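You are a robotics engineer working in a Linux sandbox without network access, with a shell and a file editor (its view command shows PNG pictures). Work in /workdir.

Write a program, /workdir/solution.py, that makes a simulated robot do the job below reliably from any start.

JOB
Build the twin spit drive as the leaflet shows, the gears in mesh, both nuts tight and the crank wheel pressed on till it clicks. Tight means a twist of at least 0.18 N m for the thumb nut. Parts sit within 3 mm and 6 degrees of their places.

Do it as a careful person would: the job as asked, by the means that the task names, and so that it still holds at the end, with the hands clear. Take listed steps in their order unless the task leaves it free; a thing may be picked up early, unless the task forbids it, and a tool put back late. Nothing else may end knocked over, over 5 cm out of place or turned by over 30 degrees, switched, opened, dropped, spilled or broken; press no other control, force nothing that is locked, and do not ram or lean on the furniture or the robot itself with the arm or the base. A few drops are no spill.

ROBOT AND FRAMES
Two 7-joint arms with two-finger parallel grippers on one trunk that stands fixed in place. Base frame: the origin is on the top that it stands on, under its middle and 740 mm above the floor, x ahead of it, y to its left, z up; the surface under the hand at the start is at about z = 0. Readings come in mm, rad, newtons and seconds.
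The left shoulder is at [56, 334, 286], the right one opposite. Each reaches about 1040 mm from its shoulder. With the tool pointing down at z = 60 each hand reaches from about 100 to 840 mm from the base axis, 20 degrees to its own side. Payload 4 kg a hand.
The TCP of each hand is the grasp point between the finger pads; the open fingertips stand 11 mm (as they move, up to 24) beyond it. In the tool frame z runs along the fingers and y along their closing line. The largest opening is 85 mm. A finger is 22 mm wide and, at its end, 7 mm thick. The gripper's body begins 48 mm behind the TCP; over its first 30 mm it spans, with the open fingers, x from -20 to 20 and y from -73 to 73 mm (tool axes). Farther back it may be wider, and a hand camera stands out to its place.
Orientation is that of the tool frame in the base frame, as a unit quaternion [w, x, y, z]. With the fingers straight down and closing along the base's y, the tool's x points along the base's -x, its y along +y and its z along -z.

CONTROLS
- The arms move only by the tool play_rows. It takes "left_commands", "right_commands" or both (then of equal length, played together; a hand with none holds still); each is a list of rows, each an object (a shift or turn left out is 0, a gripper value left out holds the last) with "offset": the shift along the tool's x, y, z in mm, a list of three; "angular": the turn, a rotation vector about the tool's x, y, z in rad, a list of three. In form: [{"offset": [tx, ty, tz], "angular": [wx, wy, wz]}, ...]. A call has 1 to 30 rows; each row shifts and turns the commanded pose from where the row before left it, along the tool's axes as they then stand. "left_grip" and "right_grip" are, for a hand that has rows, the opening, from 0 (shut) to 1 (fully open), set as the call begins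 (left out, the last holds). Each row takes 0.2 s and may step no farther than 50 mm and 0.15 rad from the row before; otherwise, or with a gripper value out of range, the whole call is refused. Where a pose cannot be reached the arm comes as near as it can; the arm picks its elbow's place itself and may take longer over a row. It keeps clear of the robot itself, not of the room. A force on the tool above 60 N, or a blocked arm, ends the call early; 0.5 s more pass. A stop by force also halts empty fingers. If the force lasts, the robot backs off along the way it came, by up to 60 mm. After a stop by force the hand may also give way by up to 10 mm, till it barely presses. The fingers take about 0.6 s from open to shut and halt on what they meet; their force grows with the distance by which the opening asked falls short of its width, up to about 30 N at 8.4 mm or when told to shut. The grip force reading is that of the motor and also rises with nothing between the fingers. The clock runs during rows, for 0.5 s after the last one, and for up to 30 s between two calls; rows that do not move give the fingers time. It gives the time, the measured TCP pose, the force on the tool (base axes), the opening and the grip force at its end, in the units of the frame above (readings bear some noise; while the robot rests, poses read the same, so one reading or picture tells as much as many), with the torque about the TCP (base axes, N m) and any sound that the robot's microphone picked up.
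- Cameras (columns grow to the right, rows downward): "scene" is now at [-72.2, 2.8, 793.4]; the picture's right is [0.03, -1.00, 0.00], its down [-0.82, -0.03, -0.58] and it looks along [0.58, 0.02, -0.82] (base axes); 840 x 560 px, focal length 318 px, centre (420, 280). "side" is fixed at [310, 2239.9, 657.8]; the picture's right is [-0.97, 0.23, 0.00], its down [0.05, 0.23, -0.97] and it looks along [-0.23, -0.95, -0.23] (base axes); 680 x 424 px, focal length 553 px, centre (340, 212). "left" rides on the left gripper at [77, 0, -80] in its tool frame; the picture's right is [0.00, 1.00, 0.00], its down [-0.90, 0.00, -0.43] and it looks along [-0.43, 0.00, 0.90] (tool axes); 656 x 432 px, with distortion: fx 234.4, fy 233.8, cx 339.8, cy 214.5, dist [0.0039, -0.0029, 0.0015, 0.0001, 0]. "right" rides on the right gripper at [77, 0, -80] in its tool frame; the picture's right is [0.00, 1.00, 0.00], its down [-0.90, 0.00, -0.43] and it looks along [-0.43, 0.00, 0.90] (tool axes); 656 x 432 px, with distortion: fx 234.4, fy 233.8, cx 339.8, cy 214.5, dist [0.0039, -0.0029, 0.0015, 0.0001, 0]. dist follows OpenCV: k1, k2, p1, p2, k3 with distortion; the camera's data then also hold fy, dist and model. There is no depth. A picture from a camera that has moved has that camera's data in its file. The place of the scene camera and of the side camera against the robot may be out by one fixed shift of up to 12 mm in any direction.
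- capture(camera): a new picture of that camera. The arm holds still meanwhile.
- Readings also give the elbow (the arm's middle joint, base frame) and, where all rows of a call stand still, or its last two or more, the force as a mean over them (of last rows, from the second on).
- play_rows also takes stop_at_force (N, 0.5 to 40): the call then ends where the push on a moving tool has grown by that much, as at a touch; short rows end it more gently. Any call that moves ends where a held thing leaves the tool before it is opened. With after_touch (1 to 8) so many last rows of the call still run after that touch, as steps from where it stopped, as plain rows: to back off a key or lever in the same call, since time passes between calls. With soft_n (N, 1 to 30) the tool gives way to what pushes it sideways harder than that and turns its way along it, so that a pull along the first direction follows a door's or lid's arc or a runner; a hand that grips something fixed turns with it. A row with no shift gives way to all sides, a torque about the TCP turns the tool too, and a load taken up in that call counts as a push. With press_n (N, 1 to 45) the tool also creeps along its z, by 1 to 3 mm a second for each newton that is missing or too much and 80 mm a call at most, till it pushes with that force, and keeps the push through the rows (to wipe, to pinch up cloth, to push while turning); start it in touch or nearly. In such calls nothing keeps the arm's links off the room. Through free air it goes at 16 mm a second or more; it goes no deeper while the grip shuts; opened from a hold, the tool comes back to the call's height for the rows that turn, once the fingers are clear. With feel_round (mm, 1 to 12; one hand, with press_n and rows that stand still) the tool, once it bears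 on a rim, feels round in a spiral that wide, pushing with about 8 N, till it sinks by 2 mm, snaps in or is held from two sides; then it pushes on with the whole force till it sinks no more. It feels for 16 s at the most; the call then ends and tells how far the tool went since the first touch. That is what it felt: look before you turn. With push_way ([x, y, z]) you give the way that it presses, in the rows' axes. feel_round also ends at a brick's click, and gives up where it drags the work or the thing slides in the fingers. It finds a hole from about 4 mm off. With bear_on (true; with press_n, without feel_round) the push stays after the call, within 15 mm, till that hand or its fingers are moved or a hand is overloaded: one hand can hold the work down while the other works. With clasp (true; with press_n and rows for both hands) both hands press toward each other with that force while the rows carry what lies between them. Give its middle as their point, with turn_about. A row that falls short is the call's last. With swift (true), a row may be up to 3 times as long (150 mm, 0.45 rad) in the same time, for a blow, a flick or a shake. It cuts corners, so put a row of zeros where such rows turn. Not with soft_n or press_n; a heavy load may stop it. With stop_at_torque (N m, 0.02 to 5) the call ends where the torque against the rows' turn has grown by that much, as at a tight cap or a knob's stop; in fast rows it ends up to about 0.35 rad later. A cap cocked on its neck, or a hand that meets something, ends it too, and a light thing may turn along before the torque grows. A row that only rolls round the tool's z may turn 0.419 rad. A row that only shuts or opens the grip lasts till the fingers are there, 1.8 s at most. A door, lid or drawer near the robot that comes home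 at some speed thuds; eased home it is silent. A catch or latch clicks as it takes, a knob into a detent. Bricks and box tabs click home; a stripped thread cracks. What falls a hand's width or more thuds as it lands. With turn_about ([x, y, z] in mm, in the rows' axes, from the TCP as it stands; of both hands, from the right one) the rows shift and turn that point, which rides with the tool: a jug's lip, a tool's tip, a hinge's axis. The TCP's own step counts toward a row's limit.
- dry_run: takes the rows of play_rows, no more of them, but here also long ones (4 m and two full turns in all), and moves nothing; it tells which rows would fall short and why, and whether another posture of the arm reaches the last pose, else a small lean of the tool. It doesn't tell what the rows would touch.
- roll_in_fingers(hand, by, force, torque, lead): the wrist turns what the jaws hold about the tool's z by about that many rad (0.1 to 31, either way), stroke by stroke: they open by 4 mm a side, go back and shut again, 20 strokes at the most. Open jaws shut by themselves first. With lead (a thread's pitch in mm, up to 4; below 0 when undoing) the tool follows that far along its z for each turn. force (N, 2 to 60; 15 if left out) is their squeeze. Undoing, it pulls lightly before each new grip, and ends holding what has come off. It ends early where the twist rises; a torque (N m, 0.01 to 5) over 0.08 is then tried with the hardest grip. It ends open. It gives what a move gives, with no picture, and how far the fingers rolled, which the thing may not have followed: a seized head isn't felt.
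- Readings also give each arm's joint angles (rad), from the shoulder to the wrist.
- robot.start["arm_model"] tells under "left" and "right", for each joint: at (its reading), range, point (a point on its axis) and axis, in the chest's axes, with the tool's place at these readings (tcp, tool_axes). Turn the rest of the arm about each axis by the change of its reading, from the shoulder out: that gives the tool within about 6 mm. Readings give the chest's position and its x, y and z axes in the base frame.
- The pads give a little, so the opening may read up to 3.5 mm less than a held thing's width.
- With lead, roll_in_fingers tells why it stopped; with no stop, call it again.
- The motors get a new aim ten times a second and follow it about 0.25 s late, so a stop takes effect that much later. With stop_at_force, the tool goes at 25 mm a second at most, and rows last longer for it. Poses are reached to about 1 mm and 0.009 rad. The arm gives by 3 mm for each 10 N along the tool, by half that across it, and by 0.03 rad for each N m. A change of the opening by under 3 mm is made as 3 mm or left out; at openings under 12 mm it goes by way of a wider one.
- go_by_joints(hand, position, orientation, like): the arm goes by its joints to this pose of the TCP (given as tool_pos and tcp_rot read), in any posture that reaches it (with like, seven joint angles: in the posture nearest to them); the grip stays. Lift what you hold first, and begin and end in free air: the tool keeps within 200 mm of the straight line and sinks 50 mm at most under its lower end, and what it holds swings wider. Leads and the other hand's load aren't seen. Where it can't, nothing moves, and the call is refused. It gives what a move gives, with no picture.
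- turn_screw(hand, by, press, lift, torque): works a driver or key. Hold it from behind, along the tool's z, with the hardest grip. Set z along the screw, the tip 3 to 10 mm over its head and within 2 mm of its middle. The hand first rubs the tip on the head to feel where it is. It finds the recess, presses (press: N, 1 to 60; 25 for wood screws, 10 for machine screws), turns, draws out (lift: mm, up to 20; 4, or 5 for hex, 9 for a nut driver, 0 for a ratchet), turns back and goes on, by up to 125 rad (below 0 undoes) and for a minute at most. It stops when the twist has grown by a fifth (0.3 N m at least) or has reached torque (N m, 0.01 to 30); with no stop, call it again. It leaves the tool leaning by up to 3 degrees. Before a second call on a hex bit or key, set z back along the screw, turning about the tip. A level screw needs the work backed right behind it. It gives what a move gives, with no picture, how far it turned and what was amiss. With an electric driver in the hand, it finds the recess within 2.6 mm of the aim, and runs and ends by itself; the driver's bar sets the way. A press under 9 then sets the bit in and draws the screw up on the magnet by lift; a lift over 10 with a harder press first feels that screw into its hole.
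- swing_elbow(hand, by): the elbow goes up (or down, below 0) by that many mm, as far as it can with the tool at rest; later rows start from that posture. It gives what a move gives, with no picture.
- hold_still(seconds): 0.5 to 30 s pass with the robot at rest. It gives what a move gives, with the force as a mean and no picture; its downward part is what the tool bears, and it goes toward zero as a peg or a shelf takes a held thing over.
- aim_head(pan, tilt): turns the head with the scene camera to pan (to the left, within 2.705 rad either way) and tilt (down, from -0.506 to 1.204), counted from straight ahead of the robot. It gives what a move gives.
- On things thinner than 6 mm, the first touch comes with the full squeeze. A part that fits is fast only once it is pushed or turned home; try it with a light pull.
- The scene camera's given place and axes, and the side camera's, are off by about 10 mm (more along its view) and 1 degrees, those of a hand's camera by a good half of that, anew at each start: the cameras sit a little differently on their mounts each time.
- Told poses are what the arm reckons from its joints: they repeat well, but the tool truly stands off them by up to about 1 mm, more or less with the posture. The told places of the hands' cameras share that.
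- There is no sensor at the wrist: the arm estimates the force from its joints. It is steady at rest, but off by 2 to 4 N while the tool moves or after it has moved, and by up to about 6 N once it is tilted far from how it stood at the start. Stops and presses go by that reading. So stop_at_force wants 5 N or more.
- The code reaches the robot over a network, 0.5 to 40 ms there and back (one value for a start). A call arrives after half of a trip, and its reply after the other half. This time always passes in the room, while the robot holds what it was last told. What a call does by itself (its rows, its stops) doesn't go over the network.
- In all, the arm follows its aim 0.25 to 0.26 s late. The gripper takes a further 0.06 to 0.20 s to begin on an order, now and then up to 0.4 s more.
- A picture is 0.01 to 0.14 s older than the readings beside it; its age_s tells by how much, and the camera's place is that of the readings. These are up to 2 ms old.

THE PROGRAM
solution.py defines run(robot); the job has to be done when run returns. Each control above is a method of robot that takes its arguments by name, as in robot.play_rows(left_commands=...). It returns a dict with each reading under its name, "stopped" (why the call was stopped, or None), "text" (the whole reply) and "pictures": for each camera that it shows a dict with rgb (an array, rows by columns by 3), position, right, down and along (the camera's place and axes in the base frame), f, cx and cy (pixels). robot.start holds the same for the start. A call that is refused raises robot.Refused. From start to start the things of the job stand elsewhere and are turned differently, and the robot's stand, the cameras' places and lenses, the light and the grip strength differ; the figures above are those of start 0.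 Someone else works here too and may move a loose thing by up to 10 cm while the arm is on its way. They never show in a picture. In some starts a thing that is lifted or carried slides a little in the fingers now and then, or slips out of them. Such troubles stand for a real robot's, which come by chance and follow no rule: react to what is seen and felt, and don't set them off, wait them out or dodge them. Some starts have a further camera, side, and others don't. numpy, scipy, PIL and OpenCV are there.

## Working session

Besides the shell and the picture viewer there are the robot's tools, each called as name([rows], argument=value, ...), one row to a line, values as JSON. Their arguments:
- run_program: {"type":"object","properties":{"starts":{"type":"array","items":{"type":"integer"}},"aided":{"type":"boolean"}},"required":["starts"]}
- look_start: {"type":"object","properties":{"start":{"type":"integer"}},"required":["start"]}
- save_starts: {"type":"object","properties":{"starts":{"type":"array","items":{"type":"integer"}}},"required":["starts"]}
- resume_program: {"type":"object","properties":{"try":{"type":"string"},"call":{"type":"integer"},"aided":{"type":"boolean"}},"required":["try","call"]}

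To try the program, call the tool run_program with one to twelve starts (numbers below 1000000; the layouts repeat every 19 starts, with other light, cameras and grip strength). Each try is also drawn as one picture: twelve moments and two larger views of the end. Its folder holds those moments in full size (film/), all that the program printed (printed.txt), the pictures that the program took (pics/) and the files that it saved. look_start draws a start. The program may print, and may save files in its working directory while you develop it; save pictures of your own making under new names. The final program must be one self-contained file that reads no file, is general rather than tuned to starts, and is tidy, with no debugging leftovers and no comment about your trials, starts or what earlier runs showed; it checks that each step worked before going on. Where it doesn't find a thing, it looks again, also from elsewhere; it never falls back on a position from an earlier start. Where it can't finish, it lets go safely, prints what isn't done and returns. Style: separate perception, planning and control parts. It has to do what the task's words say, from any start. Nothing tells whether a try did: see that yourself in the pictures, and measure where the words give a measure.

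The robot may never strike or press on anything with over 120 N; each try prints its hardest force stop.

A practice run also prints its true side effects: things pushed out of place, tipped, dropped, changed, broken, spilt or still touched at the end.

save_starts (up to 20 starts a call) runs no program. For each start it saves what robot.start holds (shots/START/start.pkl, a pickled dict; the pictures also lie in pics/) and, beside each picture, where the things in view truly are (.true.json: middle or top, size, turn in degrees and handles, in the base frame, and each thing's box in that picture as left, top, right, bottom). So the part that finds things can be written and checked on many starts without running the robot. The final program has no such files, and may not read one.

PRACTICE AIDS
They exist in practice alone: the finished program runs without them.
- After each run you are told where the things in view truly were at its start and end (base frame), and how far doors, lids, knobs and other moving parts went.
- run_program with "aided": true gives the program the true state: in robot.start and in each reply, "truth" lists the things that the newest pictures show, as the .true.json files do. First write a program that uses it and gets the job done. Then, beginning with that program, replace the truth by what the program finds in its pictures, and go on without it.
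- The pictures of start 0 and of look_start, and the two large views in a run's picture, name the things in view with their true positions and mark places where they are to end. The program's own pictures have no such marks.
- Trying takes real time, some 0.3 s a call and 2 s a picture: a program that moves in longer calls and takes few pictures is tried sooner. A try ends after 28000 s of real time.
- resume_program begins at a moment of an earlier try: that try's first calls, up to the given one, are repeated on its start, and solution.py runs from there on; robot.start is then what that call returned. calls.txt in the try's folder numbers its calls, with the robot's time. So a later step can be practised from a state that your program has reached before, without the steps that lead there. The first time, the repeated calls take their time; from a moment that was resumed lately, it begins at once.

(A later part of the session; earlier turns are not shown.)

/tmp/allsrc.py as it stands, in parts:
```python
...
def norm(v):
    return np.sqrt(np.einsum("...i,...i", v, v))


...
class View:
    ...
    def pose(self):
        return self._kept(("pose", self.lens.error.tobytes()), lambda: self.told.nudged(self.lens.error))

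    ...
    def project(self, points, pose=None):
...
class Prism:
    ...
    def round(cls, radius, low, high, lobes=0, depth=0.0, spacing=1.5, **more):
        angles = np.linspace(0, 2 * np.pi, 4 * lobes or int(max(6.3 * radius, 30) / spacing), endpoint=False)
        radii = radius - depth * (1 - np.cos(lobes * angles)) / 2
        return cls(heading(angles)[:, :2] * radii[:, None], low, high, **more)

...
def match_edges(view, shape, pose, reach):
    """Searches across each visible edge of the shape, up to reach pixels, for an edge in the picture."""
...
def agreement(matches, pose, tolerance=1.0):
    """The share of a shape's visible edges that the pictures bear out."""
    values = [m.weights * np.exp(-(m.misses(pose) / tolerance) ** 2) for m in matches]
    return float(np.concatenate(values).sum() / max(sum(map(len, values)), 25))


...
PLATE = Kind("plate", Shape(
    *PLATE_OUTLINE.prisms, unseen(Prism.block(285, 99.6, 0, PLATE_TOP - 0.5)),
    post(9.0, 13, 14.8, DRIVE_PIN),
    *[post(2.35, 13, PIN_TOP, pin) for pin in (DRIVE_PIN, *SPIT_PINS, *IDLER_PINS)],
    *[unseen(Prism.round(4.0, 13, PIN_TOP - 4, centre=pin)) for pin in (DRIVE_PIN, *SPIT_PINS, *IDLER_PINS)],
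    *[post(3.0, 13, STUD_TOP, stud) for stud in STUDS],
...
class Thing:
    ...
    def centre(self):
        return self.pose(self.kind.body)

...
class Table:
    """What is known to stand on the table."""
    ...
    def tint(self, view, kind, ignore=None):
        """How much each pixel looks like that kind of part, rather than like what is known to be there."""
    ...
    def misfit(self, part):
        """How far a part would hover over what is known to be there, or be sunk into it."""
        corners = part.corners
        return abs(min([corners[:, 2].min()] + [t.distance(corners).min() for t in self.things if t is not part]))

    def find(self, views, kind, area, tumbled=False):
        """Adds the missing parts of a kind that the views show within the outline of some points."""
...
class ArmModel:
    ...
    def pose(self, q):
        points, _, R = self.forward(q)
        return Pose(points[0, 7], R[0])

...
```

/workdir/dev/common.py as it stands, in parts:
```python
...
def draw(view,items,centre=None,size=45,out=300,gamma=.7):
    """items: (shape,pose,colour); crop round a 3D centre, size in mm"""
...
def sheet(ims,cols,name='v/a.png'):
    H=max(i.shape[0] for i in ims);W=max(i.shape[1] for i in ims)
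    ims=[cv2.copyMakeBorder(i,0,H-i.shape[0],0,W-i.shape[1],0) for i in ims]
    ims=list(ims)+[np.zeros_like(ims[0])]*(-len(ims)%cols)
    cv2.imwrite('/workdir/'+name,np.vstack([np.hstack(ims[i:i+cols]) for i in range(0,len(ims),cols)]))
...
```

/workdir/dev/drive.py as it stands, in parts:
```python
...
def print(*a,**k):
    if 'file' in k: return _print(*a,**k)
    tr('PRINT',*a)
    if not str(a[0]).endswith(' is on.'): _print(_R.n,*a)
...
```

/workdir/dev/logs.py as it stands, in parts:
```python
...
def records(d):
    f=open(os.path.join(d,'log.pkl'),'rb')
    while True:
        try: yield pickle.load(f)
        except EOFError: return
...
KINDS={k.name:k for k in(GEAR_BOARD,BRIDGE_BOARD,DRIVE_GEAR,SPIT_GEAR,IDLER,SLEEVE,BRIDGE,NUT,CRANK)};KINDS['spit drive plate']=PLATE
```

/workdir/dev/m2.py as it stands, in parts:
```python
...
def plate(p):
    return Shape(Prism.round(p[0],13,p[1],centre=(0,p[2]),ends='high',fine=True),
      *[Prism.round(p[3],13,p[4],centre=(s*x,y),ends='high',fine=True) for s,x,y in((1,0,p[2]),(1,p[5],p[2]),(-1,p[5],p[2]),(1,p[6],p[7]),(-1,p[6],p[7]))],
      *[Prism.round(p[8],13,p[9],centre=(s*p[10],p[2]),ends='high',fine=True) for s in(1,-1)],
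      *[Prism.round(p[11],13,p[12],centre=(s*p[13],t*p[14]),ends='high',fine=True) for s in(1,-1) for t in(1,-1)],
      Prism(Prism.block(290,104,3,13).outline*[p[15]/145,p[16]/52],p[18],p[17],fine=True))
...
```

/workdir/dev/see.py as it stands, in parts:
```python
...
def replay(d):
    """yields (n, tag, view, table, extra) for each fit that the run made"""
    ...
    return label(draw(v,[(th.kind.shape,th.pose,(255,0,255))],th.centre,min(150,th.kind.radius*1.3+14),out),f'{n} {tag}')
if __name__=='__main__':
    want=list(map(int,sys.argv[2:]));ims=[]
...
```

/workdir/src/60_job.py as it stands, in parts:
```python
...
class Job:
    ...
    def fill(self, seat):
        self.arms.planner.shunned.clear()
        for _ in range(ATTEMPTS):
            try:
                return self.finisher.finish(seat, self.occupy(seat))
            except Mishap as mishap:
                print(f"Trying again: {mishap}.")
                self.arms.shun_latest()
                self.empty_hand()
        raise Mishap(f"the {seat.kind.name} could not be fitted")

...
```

```bash
cd /workdir; for r in runs/017_start38 runs/017_start48; do echo $r; grep -E "DROP|^[0-9]+ find|restage|shove|Trying|=== " $r/trace.txt | sed -e 's/PRINT //; s/Trying again: //; s/  */ /g' | grep -v "for the test" | awk '{k=$0; sub(/^[0-9]+ /,"",k); sub(/ [0-9]+s$/,"",k); sub(/ [0-9] \[\]/," []",k); if(k!=p)print; p=k}' | cut -c1-170 | tail -n +8; done
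```

```text
runs/017_start38
28 === step 0 drive gear t 99.4 real 182
39 DROP drive gear [ 463. -156. 109.]
46 find drive gear 2 ['[ 475.29 -156.31 9.5 ] t0.0 y7.8'] 11s
58 DROP drive gear [ 475. -128. 115.]
65 find drive gear 2 ['[ 471.97 -124.83 -0.5 ] t0.0 y-0.0'] 9s
83 === step 1 spit gear t 226.7 real 429
94 DROP spit gear [ 499. -116. 109.]
112 === step 2 spit gear t 272.0 real 479
118 find spit gear 2 ['[ 495.37 -120.42 -0.5 ] t0.0 y13.4'] 19s
130 DROP spit gear [524. -81. 106.]
137 find spit gear 2 ['[525.73 -83.02 14. ] t0.0 y12.6'] 19s
155 === step 3 idler gear t 391.7 real 619
163 the idler gear can't reach its place as it is held.
189 the idler gear is no longer where it was.
199 DROP idler gear [425. -21. 120.]
207 find idler gear 2 ['[ 400.09 -112.76 3.5 ] t0.0 y9.8', '[434.01 -98.8 3.16] t0.0 y11.7'] 15s
224 === step 4 idler gear t 554.5 real 947
235 DROP idler gear [456. -76. 101.]
242 find idler gear 2 ['[ 488.27 -130.82 22.11] t125.4 y37.1'] 8s
242 plan restage idler gear [ 488.27 -130.82 22.11] t125.4 y37.1 right [ 484.05 -123.41 32.11] tilt20 open58 c8.2 w39.8 pitch105 to [ 402.49 -107.16 13.47] t43.0 y0.0 15s
278 === step 5 spacer sleeve t 674.6 real 1155
290 DROP spacer sleeve [462. 190. 120.]
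301 the spacer sleeve can't reach its place as it is held.
304 === step 6 spacer sleeve t 762.0 real 1331
309 find spacer sleeve 2 ['[466.89 481.92 8.85] t90.0 y1.5'] 4s
323 DROP spacer sleeve [692. 396. 176.]
330 find spacer sleeve 2 [] 3s
341 find spacer sleeve 2 ['[1039.8 272.35 69. ] t90.0 y12.5'] 5s
341 plan restage spacer sleeve [1039.8 272.35 69. ] t90.0 y12.5 None None 6s
341 plan shove None None 1s
341 no grip was found that brings the spacer sleeve to its place.
345 find spacer sleeve 2 [] 3s
360 find spacer sleeve 2 ['[493.19 207.4 14.58] t74.4 y-26.1'] 6s
363 the spacer sleeve lies otherwise than it seemed.
380 === step 7 bearing bridge t 1001.1 real 1912
392 DROP bearing bridge [461. 155. 101.]
401 find bearing bridge 2 ['[459.1 154. 13.71] t6.2 y124.4'] 2s
412 DROP bearing bridge [475. 20. 106.]
420 find bearing bridge 2 ['[521.16 79.09 14.5 ] t0.0 y136.2'] 1s
439 === step 8 thumb nut t 1117.4 real 2216
451 DROP thumb nut [529. 289. 111.]
469 === step 9 thumb nut t 1168.0 real 2360
476 find thumb nut 2 [] 0s
521 find thumb nut 2 ['[649.84 311.11 0. ] t0.0 y-0.5'] 4s
533 DROP thumb nut [651. 265. 98.]
540 find thumb nut 2 [] 2s
614 no thumb nut was found.
620 find thumb nut 2 [] 2s
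695 no thumb nut was found.
702 find thumb nut 2 [] 2s
775 no thumb nut was found.
781 find thumb nut 2 [] 3s
853 no thumb nut was found.
859 find thumb nut 2 [] 2s
931 no thumb nut was found.
938 find thumb nut 2 [] 2s
1011 no thumb nut was found.
1017 find thumb nut 2 [] 2s
1089 no thumb nut was found.
1089 === step 10 crank wheel t 3039.6 real 6085
1101 DROP crank wheel [558. 207. 97.]
1108 find crank wheel 2 ['[556.04 209.68 10. ] t0.0 y-36.3'] 6s
1120 DROP crank wheel [551. 170. 119.]
1127 find crank wheel 2 ['[550.64 169.73 6.1 ] t14.5 y-30.9'] 3s
runs/017_start48
25 === step 0 drive gear t 92.9 real 169
36 DROP drive gear [484. 42. 113.]
44 find drive gear 2 ['[461.78 46.89 -0.5 ] t0.0 y6.7'] 10s
57 DROP drive gear [493. 84. 119.]
64 find drive gear 2 ['[463.2 78.44 10. ] t19.7 y15.6'] 10s
82 === step 1 spit gear t 239.2 real 441
93 DROP spit gear [443. 4. 118.]
111 === step 2 spit gear t 284.2 real 490
117 find spit gear 2 ['[440.86 4.26 9.5 ] t0.0 y7.6'] 18s
129 DROP spit gear [459. 76. 113.]
136 find spit gear 2 ['[462.95 74.37 8.51] t16.9 y11.3'] 19s
154 === step 3 idler gear t 418.3 real 671
164 DROP idler gear [544. 94. 104.]
183 === step 4 idler gear t 468.6 real 810
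189 find idler gear 2 ['[522.03 80.06 20.93] t21.1 y3.7'] 6s
201 DROP idler gear [515. 130. 104.]
208 find idler gear 2 ['[597.3 224.7 -0.5] t0.0 y0.6'] 8s
226 === step 5 spacer sleeve t 575.0 real 961
237 DROP spacer sleeve [692. 186. 115.]
257 === step 6 spacer sleeve t 633.5 real 1055
264 find spacer sleeve 2 [] 3s
305 find spacer sleeve 2 ['[1087.66 135.56 58.66] t34.4 y6.4'] 2s
305 plan restage spacer sleeve [1087.66 135.56 58.66] t34.4 y6.4 None None 7s
305 plan shove None None 1s
305 no grip was found that brings the spacer sleeve to its place.
310 find spacer sleeve 2 [] 2s
332 no spacer sleeve was found.
338 find spacer sleeve 2 [] 2s
343 find thumb nut 2 ['[767.68 327.19 10. ] t0.0 y-1.0', '[1134.92 -157.28 83.67] t130.7 y85.0'] 4s
343 find spacer sleeve 2 [] 2s
361 no spacer sleeve was found.
367 find spacer sleeve 2 [] 2s
390 no spacer sleeve was found.
396 find spacer sleeve 2 [] 2s
419 no spacer sleeve was found.
425 find spacer sleeve 2 [] 2s
447 no spacer sleeve was found.
452 find spacer sleeve 2 [] 2s
457 find thumb nut 2 ['[1134.92 -157.28 83.67] t130.7 y85.0'] 5s
457 find thumb nut 2 ['[767.68 327.19 10. ] t0.0 y-1.0'] 5s
457 find spacer sleeve 2 [] 2s
476 no spacer sleeve was found.
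481 find spacer sleeve 2 [] 2s
505 no spacer sleeve was found.
505 === step 7 bearing bridge t 1469.5 real 2772
517 DROP bearing bridge [614. 201. 117.]
524 find bearing bridge 2 ['[610.18 203.08 7.78] t5.7 y152.9'] 3s
536 DROP bearing bridge [590. 179. 120.]
544 find bearing bridge 2 ['[589.93 179.75 0. ] t0.0 y135.5'] 1s
563 === step 8 thumb nut t 1607.9 real 2904
574 DROP thumb nut [590. 23. 111.]
575 plan restage thumb nut [1134.92 -157.28 83.67] t130.7 y85.0 None None 5s
575 plan shove None None 1s
575 no grip was found that brings the thumb nut to its place.
580 find thumb nut 2 [] 5s
586 find thumb nut 2 ['[773.85 270.3 0. ] t0.0 y0.0'] 5s
603 === step 9 thumb nut t 1706.4 real 3059
609 find thumb nut 2 ['[710.03 117.39 14. ] t180.0 y152.9'] 5s
609 plan restage thumb nut [710.03 117.39 14. ] t180.0 y152.9 left [697.33 123.89 24.78] tilt60 open46 c9.1 w27.6 pitch120 to [596.54 178.44 13.7 ] t90.0 y0.0 10s
640 DROP thumb nut [519. 221. 136.]
647 find thumb nut 2 [] 5s
649 find thumb nut 3 ['[505.03 246.89 0. ] t0.0 y-0.1'] 7s
667 === step 10 crank wheel t 1866.3 real 3448
679 DROP crank wheel [829. 385. 120.]
685 find crank wheel 2 ['[828.49 385.37 10. ] t0.0 y129.4'] 1s
696 DROP crank wheel [702. 222. 108.]
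702 find crank wheel 2 ['[711.6 220.8 0. ] t0.0 y87.7'] 4s
```

```bash
cd /workdir/dev; export OMP_NUM_THREADS=1 OPENBLAS_NUM_THREADS=1; cat > tr.py <<'EOF'
from logs import *
d,name,a,b='/workdir/runs/'+sys.argv[1],sys.argv[2],int(sys.argv[3]),int(sys.argv[4]);last=None;t=0
for r in records(d):
    if r[0]=='call' and a<=r[1]<=b:
        t=r[4].get('clock',t)
        o=[([round(x) for x in t['centre']],t.get('tilt'),t.get('yaw')) for t in r[4].get('truth',[]) if t['name'].startswith(name)]
        if o and o!=last: print(r[1],t,o);last=o
EOF
python tr.py 016_start43 spacer 160 185; echo; python tr.py 017_start38 spacer 280 365; echo; python tr.py 017_start48 spacer 228 270; grep -n "^29[0-9] \|^30[0-4] " ../runs/017_start38/trace.txt | cut -c1-170 | head -60
```

```text
160 0 [([460, 254, 9], 90, 90.0), ([284, 171, 28], 0, -102.0)]
163 400.8 [([460, 265, 97], 90, 90.0), ([284, 171, 28], 0, -102.0)]
165 405.2 [([488, 202, 122], 59, -51.0), ([284, 171, 28], 0, -102.0)]
166 406.3 [([502, 231, 12], 95, -123.0), ([284, 171, 28], 0, -102.0)]
167 408.3 [([506, 248, 9], 90, 64.0), ([284, 171, 28], 0, -102.0)]
183 446.9 [([505, 248, 9], 89, 64.0), ([284, 171, 28], 0, -102.0)]
184 449.0 [([509, 255, 97], 89, 64.0), ([284, 171, 28], 0, -102.0)]
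185 449.0 [([509, 254, 97], 89, 64.0), ([284, 171, 28], 0, -102.0)]

280 688.8 [([460, 468, 9], 90, -179.0), ([497, 351, 23], 0, -144.0)]
287 700.0 [([460, 468, 9], 90, -179.0), ([496, 351, 102], 0, -144.0)]
289 703.1 [([460, 468, 9], 90, -179.0), ([459, 189, 103], 0, -132.0)]
290 704.2 [([460, 468, 9], 90, -179.0), ([461, 190, 120], 8, -132.0)]
291 705.1 [([460, 468, 9], 90, -179.0), ([481, 202, 19], 90, -61.0)]
300 724.1 [([465, 469, 98], 90, -179.0), ([481, 202, 19], 90, -61.0)]
302 758.2 [([465, 468, 9], 90, -179.0), ([481, 202, 19], 90, -61.0)]
303 759.8 [([466, 468, 9], 90, -179.0), ([481, 202, 19], 90, -61.0)]
320 811.1 [([452, 467, 98], 90, -179.0), ([481, 202, 19], 90, -61.0)]
322 814.1 [([691, 398, 159], 96, -173.0), ([481, 202, 19], 90, -61.0)]
323 816.0 [([692, 397, 176], 101, -174.0), ([481, 202, 19], 90, -61.0)]
324 817.0 [([1328, 499, -719], 48, -23.0), ([481, 202, 19], 90, -61.0)]
325 825.4 [([1674, 660, -731], 90, -65.0), ([481, 202, 19], 90, -61.0)]

228 586.0 [([739, 234, 9], 90, 19.0), ([729, 369, 23], 0, 51.0)]
234 594.0 [([739, 234, 9], 90, 19.0), ([729, 370, 103], 0, 49.0)]
236 596.6 [([739, 234, 9], 90, 19.0), ([688, 185, 104], 1, 9.0)]
237 597.7 [([739, 234, 9], 90, 19.0), ([691, 185, 114], 11, 9.0)]
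238 598.6 [([739, 234, 9], 90, 19.0), ([860, 156, 8], 70, 126.0)]
239 601.0 [([739, 234, 9], 90, 19.0), ([989, -282, -731], 90, -35.0)]
246 615.4 [([738, 233, 9], 91, 19.0), ([989, -282, -731], 90, -35.0)]
247 617.5 [([735, 233, 97], 91, 19.0), ([989, -282, -731], 90, -35.0)]
249 620.1 [([676, 159, 206], 112, 10.0), ([989, -282, -731], 90, -35.0)]
250 623.5 [([587, 17, 105], 178, -6.0), ([989, -282, -731], 90, -35.0)]
251 623.5 [([587, 17, 104], 178, -6.0), ([989, -282, -731], 90, -35.0)]
252 625.3 [([587, 16, 79], 177, -6.0), ([989, -282, -731], 90, -35.0)]
254 629.8 [([587, 16, 28], 177, -6.0), ([989, -282, -731], 90, -35.0)]
255 631.6 [([587, 16, 28], 180, -6.0), ([989, -282, -731], 90, -35.0)]
411:290   . play l {n: 3} [461.6, 187.3, 137.0] F [0.1, 0.7, -0.3] w 17.3 t 704.2  
412:290 PRINT DROP spacer sleeve [462. 190. 120.]
413:291   . play l {n: 1, grip: 0.38} [461.5, 187.4, 137.0] F [0.1, 0.6, -0.3] w 32.5 t 705.1  ['heard: thud']
414:291 PRINT Trying again: the spacer sleeve was dropped for the test.
415:291 plan pick spacer sleeve left [463.97 451.99  28.74] tilt45 open36 c20.0 pitch45 2s
416:292   . play l {n: 1, grip: 0.42} [461.5, 187.4, 136.9] F [0.1, 0.8, -0.3] w 36.5 t 708.2  
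417:293   . go_b l  [641.2, 375.1, 147.9] F [1.5, -0.6, 1.3] w 36.5 t 713.4  
418:294   . go_b l  [468.7, 452.3, 120.8] F [0.9, 1.1, 2.4] w 36.5 t 715.5  
419:295 follow spacer sleeve [461.61 451.22   8.84] t90.0 y2.3 L0.46
420:296   . play l {n: 6, stop_at_force: 8} [464.5, 448.5, 50.9] F [1.9, 0.0, 0.7] w 36.5 t 719.0  
421:296 gap 0.1
422:297 follow spacer sleeve [461.02 456.16   8.85] t90.0 y1.0 L0.58
423:298   . play l {n: 7, stop_at_force: 8} [461.2, 453.4, 28.9] F [0.2, 0.4, 1.0] w 36.5 t 721.0  
424:298 gap 0.1
425:299   . play l {n: 1, grip: 0.0} [461.9, 453.1, 28.7] F [0.3, -0.4, 0.3] w 17.7 t 722.0  
426:300   . play l {n: 8} [466.9, 453.6, 116.7] F [1.7, -0.5, 0.8] w 17.7 t 724.1  
427:301 inhand spacer sleeve [ 5.68 -0.   33.92] -> [ 8.45 -0.14 30.59] pitch -44.8->-48.7 roll 0.1 a0.88
428:301 plan place None
429:301 PRINT Trying again: the spacer sleeve can't reach its place as it is held.
430:301 plan place None
431:301 plan place None
432:301 plan place None
433:301 plan place None
434:301 plan place None
435:301 plan place None
436:301 plan place None
437:301 plan place None
438:301 plan place None
439:301 plan place None
440:301 plan place None
441:301 plan place None
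442:301 plan place None
443:301 plan place None
444:301 plan place None
445:301 plan place None
446:301 plan place None
447:301 plan place None
448:301 plan place None
449:301 plan place None
450:301 plan place None
451:301 plan place None
452:301 plan place None
453:301 plan place None
454:301 plan place None
455:301 plan place None
456:301 plan place None
457:301 plan place None
458:301 plan place None
459:301 plan place None
460:301 plan place None
461:301 plan place None
462:301 PRINT Trying again: the spacer sleeve can't reach its place as it is held.
463:301 plan place None
464:301 plan place None
465:301 plan place None
466:301 plan place None
467:301 plan place None
468:301 plan place None
469:301 plan place None
470:301 plan place None
```

View /workdir/runs/017_start38/film.png

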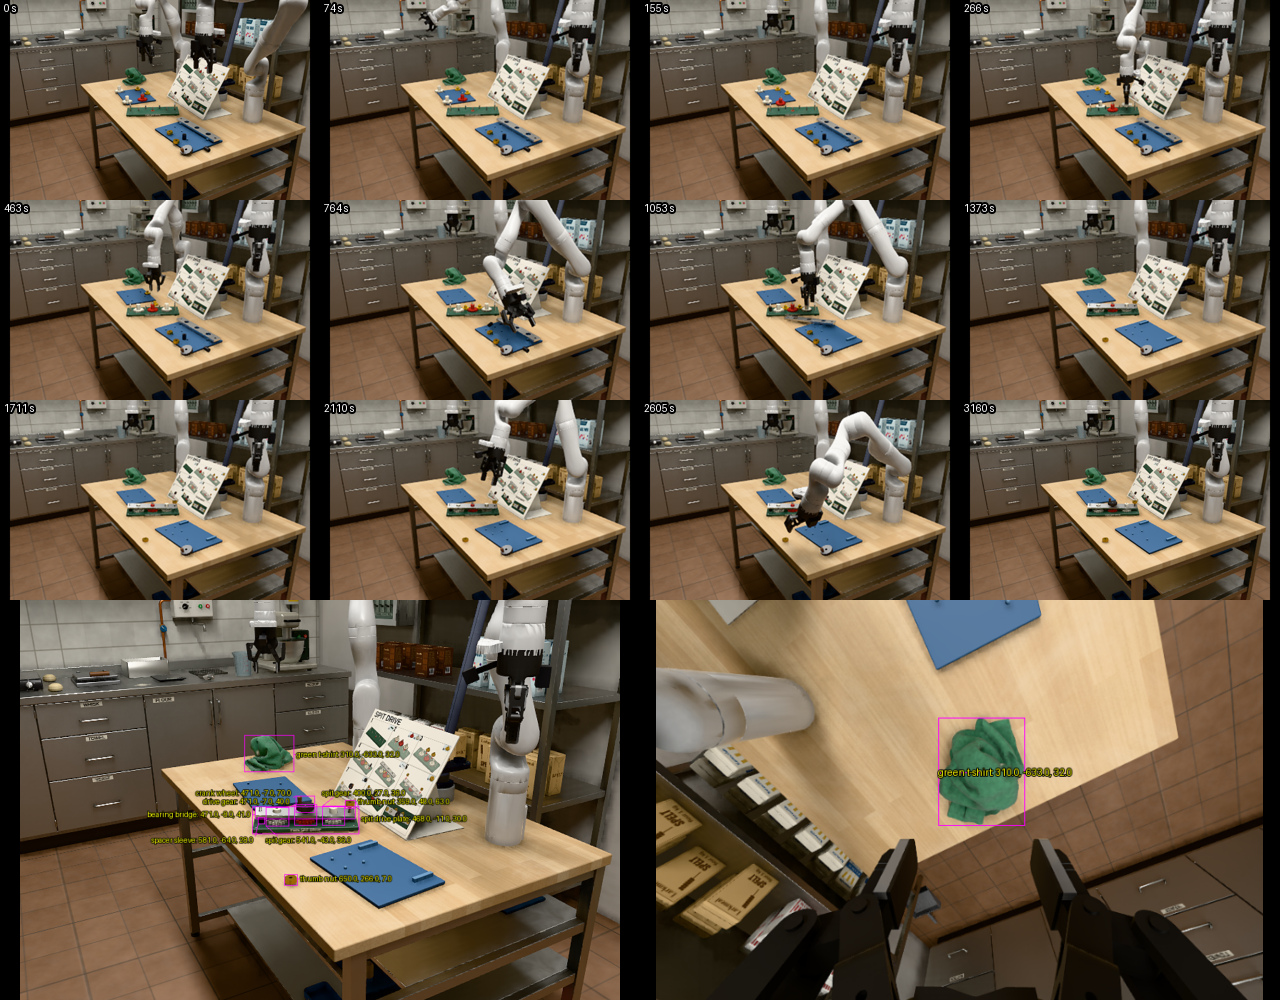

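```bash
cd /workdir/dev; export OMP_NUM_THREADS=1 OPENBLAS_NUM_THREADS=1; grep -c "left the tool" ../runs/017*/trace.txt; cat > g0.py <<'EOF'
# collects the finder's cases (views, table, kind, area, truth) of runs into /tmp/cases
from see import *
os.makedirs('/workdir/dev/cases',exist_ok=True)
for d in sys.argv[1:]:
    seen=set()
    for n,tag,v,T,x in replay('/workdir/runs/'+d):
        if tag!='find' or not x[1] or n<33: continue
        k=KINDS[x[0]];W=T.views[-x[1]:];area=x[2];lo,hi=area.min(0),area.max(0)
        tr={tuple(t['centre']):t for w in W for t in w.truth if t['name']==k.name}
        key=(k.name,tuple(np.round(W[-1].told.p/5)),len(W))
        if key in seen: continue
        seen.add(key)
        W=[copy.copy(w) for w in W]
        for w in W: w._cache={};w.lens=copy.deepcopy(w.lens)
        T.views=T.R=None;T.parts=[(p.kind.name,p.pose,p.fitted) for p in T.parts];T.boards=[(b.kind.name,b.pose) for b in T.boards];T.plate=T.plate.pose
        pickle.dump((W,T,k.name,area,list(tr.values())),open(f'/workdir/dev/cases/{d}_{n:04d}_{k.name[:3]}','wb'))
EOF
python g0.py 017_start38 017_start48 016_start39 016_start43 016_start50; ls cases | wc -l; du -sh cases; cat > g1.py <<'EOF'
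from logs import *
import allsrc
def case(f):
    W,T,k,area,tr=pickle.load(open(f if '/' in f else '/workdir/dev/cases/'+f,'rb'));k=KINDS[k]
    T.plate=Thing(PLATE,T.plate);T.boards=[Thing(KINDS[n],p) for n,p in T.boards];T.parts=[Thing(KINDS[n],p,f) for n,p,f in T.parts]
    lo,hi=area.min(0),area.max(0)
    inside=lambda c:(np.array(c[:2])>lo[:2]).all() and (np.array(c[:2])<hi[:2]).all() and c[2]>-5
    T.parts=[p for p in T.parts if p.kind is not k or p.fitted or (not inside(p.centre) and p.centre[2]<50)]
    tr=[t for t in tr if inside(t['centre']) and not any(p.kind is k and norm((p.centre-t['centre'])[:2])<12 for p in T.parts)]
    return W,T,k,area,tr
if __name__=='__main__':
    ims=[]
    for f in sys.argv[1:]:
        W,T,k,area,tr=case(glob.glob('/workdir/dev/cases/*'+f+'*')[0]);fn=Table._identify
        def g(self,views,tints,*a):
            r=fn(self,views,tints,*a);p=r[1];print('cand',round(r[0],2),p.centre,round(np.degrees(p.pose.tilt)),'misfit',round(self.misfit(p),1),'agree',round(agreement([match_edges(v,k.shape,p.pose,2) for v in views],p.pose),2));C.append(p);return r
        Table._identify=g;C=[];tints=[T.tint(v,k) for v in W];T.find(W,k,area,tumbled=True);Table._identify=fn
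        print([(t['centre'],t['tilt']) for t in tr])
        for c in [t['centre'] for t in tr] or [C[0].centre]:
            for v,t in list(zip(W,tints))[:3]:
                ims.append(draw(v,[(k.shape,p.pose,(255,0,255)) for p in C],c,k.radius+25,200,1));w=copy.copy(v);w.rgb=np.dstack([t*255]*3).astype('u1');ims.append(draw(w,[],c,k.radius+25,200,1))
                print('   rgb',v.rgb[tuple(v.project(np.array(c)+[6,6,4]).astype(int)[::-1].clip(0,[431,655]))],'wood',v.lens.wood)
    sheet(ims[:24],6 if len(W)>2 else 4)
EOF
ls cases | grep thu | head -30 | tr '\n' ' '; python g1.py 38_0540 38_0476 48_0647
```

```text
../runs/017_start38/trace.txt:0
../runs/017_start48/trace.txt:0
131
222M	cases
017_start38_0476_thu 017_start38_0478_thu 017_start38_0483_thu 017_start38_0488_thu 017_start38_0494_thu 017_start38_0499_thu 017_start38_0504_thu 017_start38_0510_thu 017_start38_0515_thu 017_start38_0521_thu 017_start38_0540_thu 017_start38_0543_thu 017_start38_0547_thu 017_start38_0551_thu 017_start38_0557_thu 017_start38_0565_thu 017_start38_0572_thu 017_start38_0577_thu 017_start38_0581_thu 017_start38_0585_thu 017_start38_0589_thu 017_start38_0593_thu 017_start38_0599_thu 017_start38_0605_thu 017_start38_0610_thu 017_start38_0614_thu 017_start38_0624_thu 017_start38_0628_thu 017_start38_0653_thu 017_start38_0658_thu cand 0.07 [649.363 265.856   9.   ] 0 misfit 0.0 agree 0.5
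[([650.0, 266.0, 7.0], 0)]
   rgb [232 189 105] wood [230. 197. 151.]
   rgb [255 243 204] wood [249. 206. 154.]
[]Traceback (most recent call last):
  File "/workdir/dev/g1.py", line 19, in <module>
    for c in [t['centre'] for t in tr] or [C[0].centre]:
                                           ~^^^
IndexError: list index out of range
```

View /workdir/v/a.png

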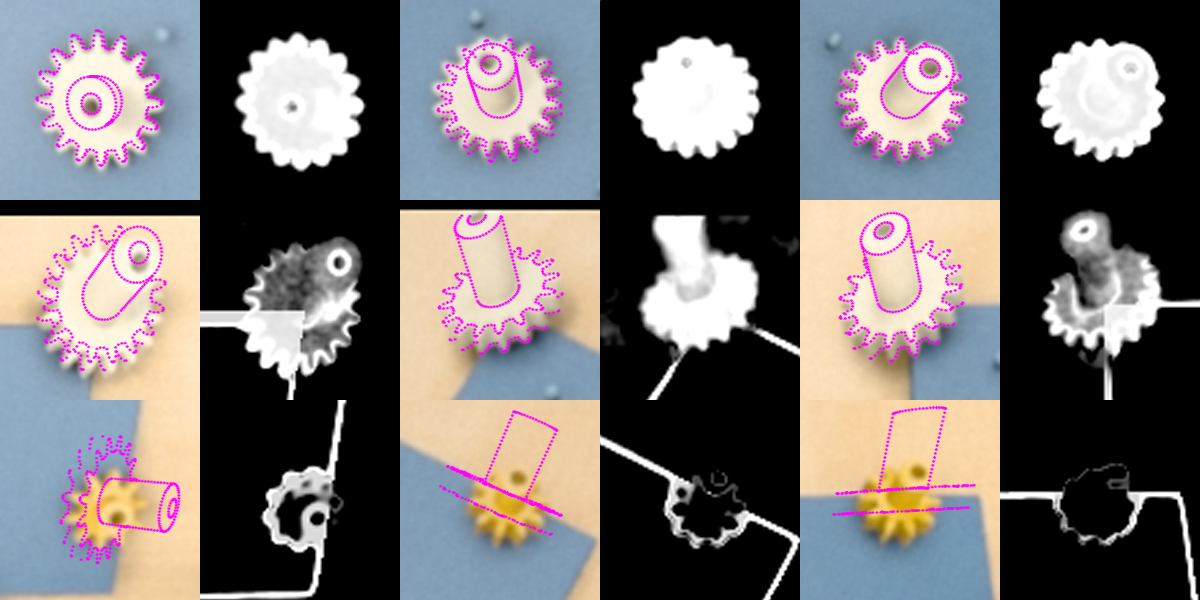

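```bash
cd /workdir/dev; export OMP_NUM_THREADS=1 OPENBLAS_NUM_THREADS=1; sed -i 's/or \[C\[0\].centre\]:/or [p.centre for p in C[:1]]:/' g1.py; python g1.py 38_0540 38_0624 38_0521 48_0647 48_0580; python tr.py 017_start38 thumb 451 478
```

```text
cand 0.07 [649.363 265.856   9.   ] 0 misfit 0.0 agree 0.5
[([650.0, 266.0, 7.0], 0)]
   rgb [232 189 105] wood [230. 197. 151.]
   rgb [255 243 204] wood [249. 206. 154.]
[([650.0, 266.0, 7.0], 0)]
   rgb [253 207 117] wood [230. 197. 151.]
   rgb [254 254 218] wood [249. 206. 154.]
   rgb [228 205 163] wood [230. 197. 151.]
cand 0.28 [649.84  311.108   9.   ] 0 misfit 0.0 agree 0.56
cand 0.02 [723.607  99.093  13.515] 49 misfit 0.1 agree 0.15
[([649.0, 311.0, 7.0], 0)]
   rgb [255 233 201] wood [230. 197. 151.]
   rgb [223 168  41] wood [249. 206. 154.]
cand 0.05 [372.128 266.036  14.535] 75 misfit 0.0 agree 0.33
cand 0.03 [441.529 170.872  42.671] 114 misfit 1.2 agree 0.39
[([506.0, 247.0, 7.0], 0)]
   rgb [255 213 114] wood [233. 191. 142.]
   rgb [251 225 182] wood [236. 199. 151.]
cand 0.03 [ 779.68  -111.063   14.53 ] 107 misfit 0.0 agree 0.26
cand 0.01 [796.727 -89.165   9.   ] 0 misfit 0.0 agree 0.11
[]
   rgb [59 33  3] wood [236. 199. 151.]
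   rgb [160 121  94] wood [236. 199. 151.]
451 1143.0 [([528, 278, 18], 9, -159.0), ([529, 288, 109], 11, 140.0)]
452 1143.9 [([527, 277, 18], 11, -161.0), ([654, 312, 10], 21, -56.0)]
453 1147.1 [([527, 277, 18], 11, -161.0), ([649, 311, 7], 0, -84.0)]
459 1156.4 [([528, 278, 18], 10, -162.0), ([649, 311, 7], 0, -84.0)]
460 1158.3 [([531, 281, 96], 10, -162.0), ([649, 311, 7], 0, -84.0)]
462 1161.3 [([358, 48, 99], 1, 169.0), ([649, 311, 7], 0, -84.0)]
464 1163.2 [([360, 49, 74], 1, 169.0), ([649, 311, 7], 0, -84.0)]
466 1165.2 [([359, 48, 63], 0, 169.0), ([649, 311, 7], 0, -84.0)]
```

View /workdir/v/a.png

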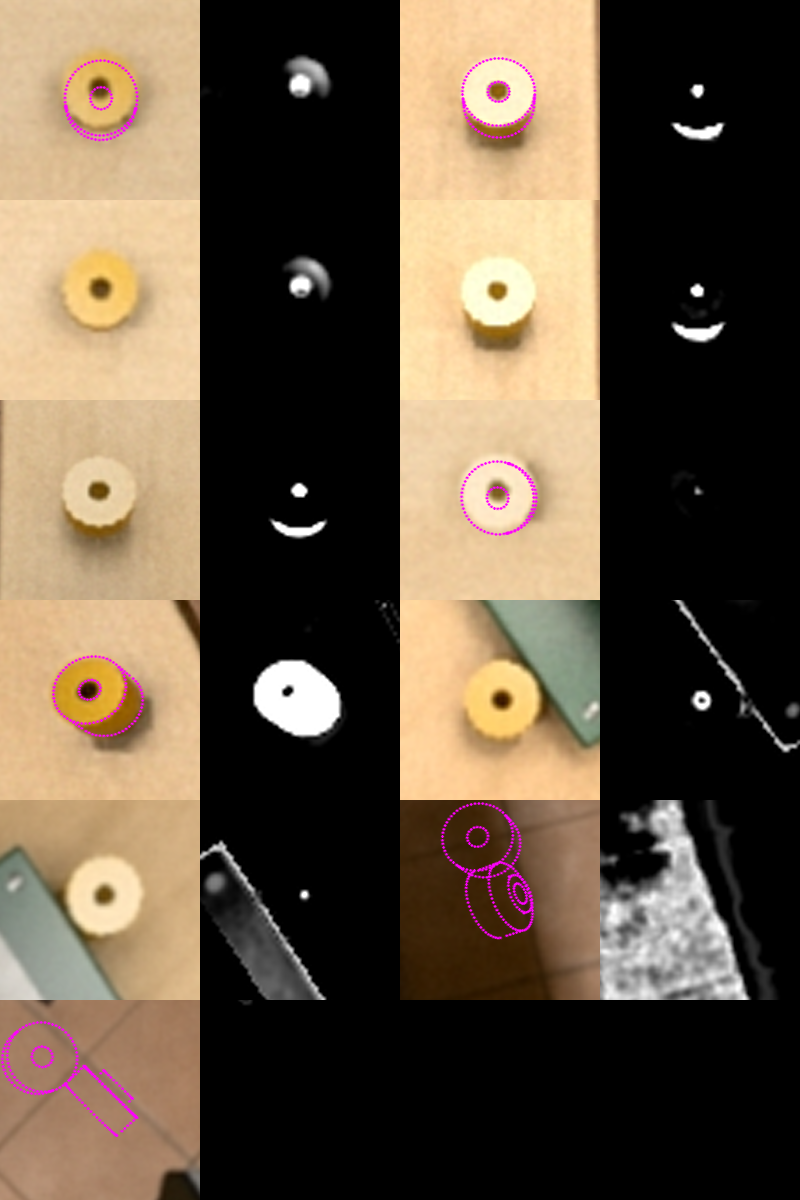

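```bash
cd /workdir; awk '$1>=155 && $1<=198' runs/017_start38/trace.txt | grep -v "  \. " | uniq | cut -c1-150; cd dev; python see.py ../runs/017_start38 158 160 163 174 176 179 189; python tr.py 017_start38 idler 155 190
```

```text
155 plate [-0.16 -0.04 -0.  ] -0.03 
155 on_post spit gear [-0.31  0.31  0.2 ] t0.2 L0.46
155 PRINT The spit gear is on.
155 === step 3 idler gear t 391.7 real 619
155 plan pick idler gear right [ 386.66 -393.65   45.54] tilt0 open35 c3.4 pitch0 2s
155 plan pick idler gear right [ 368.99 -289.22   47.29] tilt12 open35 c4.1 pitch12 2s
157 follow idler gear [ 386.42 -393.56    9.5 ] t0.0 y20.1 L0.53
158 gap -0.9
159 follow idler gear [ 386.38 -393.71    9.5 ] t0.0 y19.9 L0.54
160 gap -0.3
163 inhand idler gear [-0.01 -0.   36.  ] -> [ 0.58 -0.02 34.47] pitch 0.1->1.5 roll 0.2 a0.58
163 plan place None
163 PRINT Trying again: the idler gear can't reach its place as it is held.
163 plan place right [ 405.75 -108.63   33.95] tilt2 open29 c0.8
165 inhand idler gear [ 0.58 -0.02 34.47] -> [ 0.48 -0.03 34.54] pitch 1.5->1.6 roll 0.2 a0.58
166 gap -0.5
167 gap 1.3
170 follow idler gear [ 406.13 -107.93   -0.46] t2.7 y14.6 L0.37
170 plan pick idler gear right [ 368.19 -282.14   47.29] tilt12 open35 c3.7 pitch12 2s
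170 plan pick idler gear right [ 406.13 -107.93   35.53] tilt3 open35 c2.1 pitch4 1s
173 follow idler gear [ 405.84 -108.06   -0.39] t4.7 y14.5 L0.34
174 gap 0.2
175 follow idler gear [ 405.9  -107.71   -0.09] t8.2 y13.2 L0.46
176 gap -0.3
179 inhand idler gear [-0.36 -0.   36.  ] -> [ 0.97  0.01 33.28] pitch -0.9->-0.1 roll -0.1 a0.57
179 plan place None
179 PRINT Trying again: the idler gear can't reach its place as it is held.
179 plan place right [ 404.86 -107.38   31.77] tilt14 open29 c0.9
181 inhand idler gear [ 0.97  0.01 33.28] -> [ 4.76 -0.1  28.4 ] pitch -0.1->-1.8 roll -0.0 a0.43
182 gap 0.1
183 gap 12.1
186 follow idler gear [ 403.94 -107.2     8.02] t41.0 y-38.2 L0.28
186 plan pick idler gear right [ 369.11 -283.09   47.29] tilt12 open35 c3.9 pitch12 3s
186 plan pick idler gear right [ 405.96 -108.38   35.21] tilt41 open35 c3.4 pitch55 4s
189 follow idler gear [ 403.94 -107.2     8.02] t41.0 y-38.2 L0.09
189 PRINT Trying again: the idler gear is no longer where it was.
189 plan pick idler gear right [ 370.03 -286.83   47.29] tilt12 open35 c3.8 pitch12 2s
191 follow idler gear [ 364.59 -286.13    9.5 ] t0.0 y21.5 L0.51
192 gap -0.5
193 follow idler gear [ 364.09 -286.23    9.5 ] t0.0 y21.3 L0.43
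194 gap 0.1
197 inhand idler gear [ 2.86  0.   39.35] -> [ 2.91 -0.05 38.93] pitch -11.9->-11.6 roll -0.1 a0.62
197 plan place right [425.29 -16.57  53.71] tilt12 open29 c2.3
155 0 [([387, -394, 22], 0, -124.0), ([365, -286, 22], 0, 129.0)]
161 405.4 [([386, -394, 22], 1, -124.0), ([365, -286, 22], 0, 129.0)]
162 407.4 [([387, -393, 101], 1, -124.0), ([365, -286, 22], 0, 129.0)]
164 415.7 [([406, -107, 103], 2, -129.0), ([365, -286, 22], 0, 129.0)]
166 419.8 [([406, -108, 23], 2, -129.0), ([365, -286, 22], 0, 129.0)]
167 421.7 [([406, -108, 12], 1, -130.0), ([365, -286, 22], 0, 129.0)]
168 422.6 [([406, -108, 12], 0, -130.0), ([365, -286, 22], 0, 129.0)]
177 436.7 [([407, -108, 12], 0, -130.0), ([365, -286, 22], 0, 129.0)]
178 438.8 [([407, -108, 100], 0, -130.0), ([365, -286, 22], 0, 129.0)]
180 446.6 [([405, -108, 101], 1, -174.0), ([365, -286, 22], 0, 129.0)]
182 451.1 [([403, -110, 13], 2, -176.0), ([365, -286, 22], 0, 129.0)]
184 453.4 [([403, -110, 12], 0, -176.0), ([365, -286, 22], 0, 129.0)]
```

View /workdir/v/a.png

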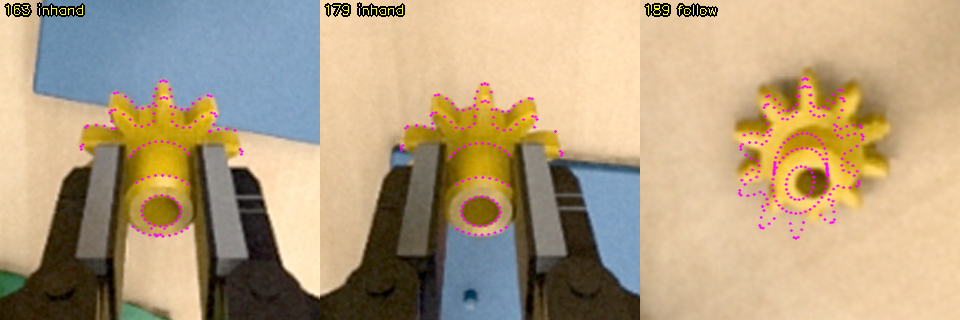

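```bash
cd /workdir/dev; export OMP_NUM_THREADS=1 OPENBLAS_NUM_THREADS=1; python - <<'EOF'
from logs import *
out=[]
for r in records('/workdir/runs/017_start38'):
    if r[0]=='call' and r[2]=='capture' and r[1]<6:
        p=r[4]['pictures'][r[3]['camera']];R=np.column_stack([p[k] for k in('right','down','along')]);print(np.abs(R.T@R-np.eye(3)).max(),p['right'],p['position'])
    if r[0]=='see' and r[2] in('inhand','follow') and r[1]<230:
        R=r[6][1] if r[2]=='inhand' else r[4][2];out.append(f"{r[1]}{r[2][0]}:{np.abs(R.T@R-np.eye(3)).max():.0e}")
    if r[0]=='call' and r[1]>230: break
print(' '.join(out))
EOF
cat h0.py h1.py
```

```text
9.751000000013388e-05 [-0.864  0.503  0.003] [462.8 -20.1 198. ]
31f:2e-16 33f:4e-16 37i:2e-04 50f:2e-16 52f:4e-16 56i:5e-04 69f:4e-16 71f:7e-16 75i:7e-04 77i:9e-04 79i:2e-03 86f:5e-20 88f:2e-16 92i:6e-04 98f:4e-16 100f:4e-16 104i:3e-04 106i:3e-04 108i:3e-04 122f:4e-16 124f:4e-16 128i:4e-04 141f:4e-16 143f:9e-16 147i:4e-04 149i:1e-03 151i:3e-03 157f:4e-16 159f:2e-16 163i:4e-04 165i:8e-04 170f:2e-03 173f:7e-03 175f:2e-02 179i:6e-02 181i:2e-01 186f:4e-01 189f:4e-01 191f:1e-16 193f:4e-16 197i:4e-04 210f:4e-16 212f:2e-16 216i:4e-04 218i:9e-04 220i:3e-03 227f:7e-16 229f:6e-16
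from see import *
# collects the in-hand cases of aided runs
for d in sys.argv[1:]:
    f='/tmp/sv/h_'+os.path.basename(d)
    if os.path.exists(f): continue
    out=[]
    for n,tag,v,T,x in replay(d):
        if tag=='inhand':
            t=[t for t in v.truth if t['name']==x[0]]
            if not t: continue
            t=min(t,key=lambda t:norm(v.tool.p-t['centre']))
            w=copy.copy(v);w._cache={};w.lens=copy.deepcopy(v.lens);w.truth=None
            out.append((n,w,x[0],x[1],x[2],t['centre'],t['tilt']))
    pickle.dump(out,open(f,'wb'));print(d,len(out))
from logs import *
rows=[];t0=time.time()
for f in sorted(glob.glob('/tmp/sv/h_*')):
    for n,v,name,h0,h1,c,tilt in pickle.load(open(f,'rb')):
        k=KINDS[name]
        if len(sys.argv)>1 and not name.startswith(sys.argv[1]): continue
        held,a=find_in_hand(v,k,Pose(*h0)) if '-' not in sys.argv else (Pose(*h1),0)
        p=v.tool@held;mid=p(Z*k.height/2);e=mid-c
        if k is CRANK: e=e*0
        dt=np.degrees(p.tilt)-tilt
        rows.append((name,*e,dt))
        if abs(dt)>3.5 or norm(e)>3.2: print(f[10:],n,name,e.round(1),'tilt',round(np.degrees(p.tilt)),tilt,'a %.2f'%a,'pitch',round(np.degrees(np.arcsin(held.R[0,2]))),'was',round(np.degrees(np.arcsin(h0[1][0,2]))))
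for name in sorted({r[0] for r in rows}):
    E=np.array([r[1:] for r in rows if r[0]==name]);print(name,len(E),'mean',E.mean(0).round(1),'sd',E.std(0).round(1))
print(round(time.time()-t0))
```

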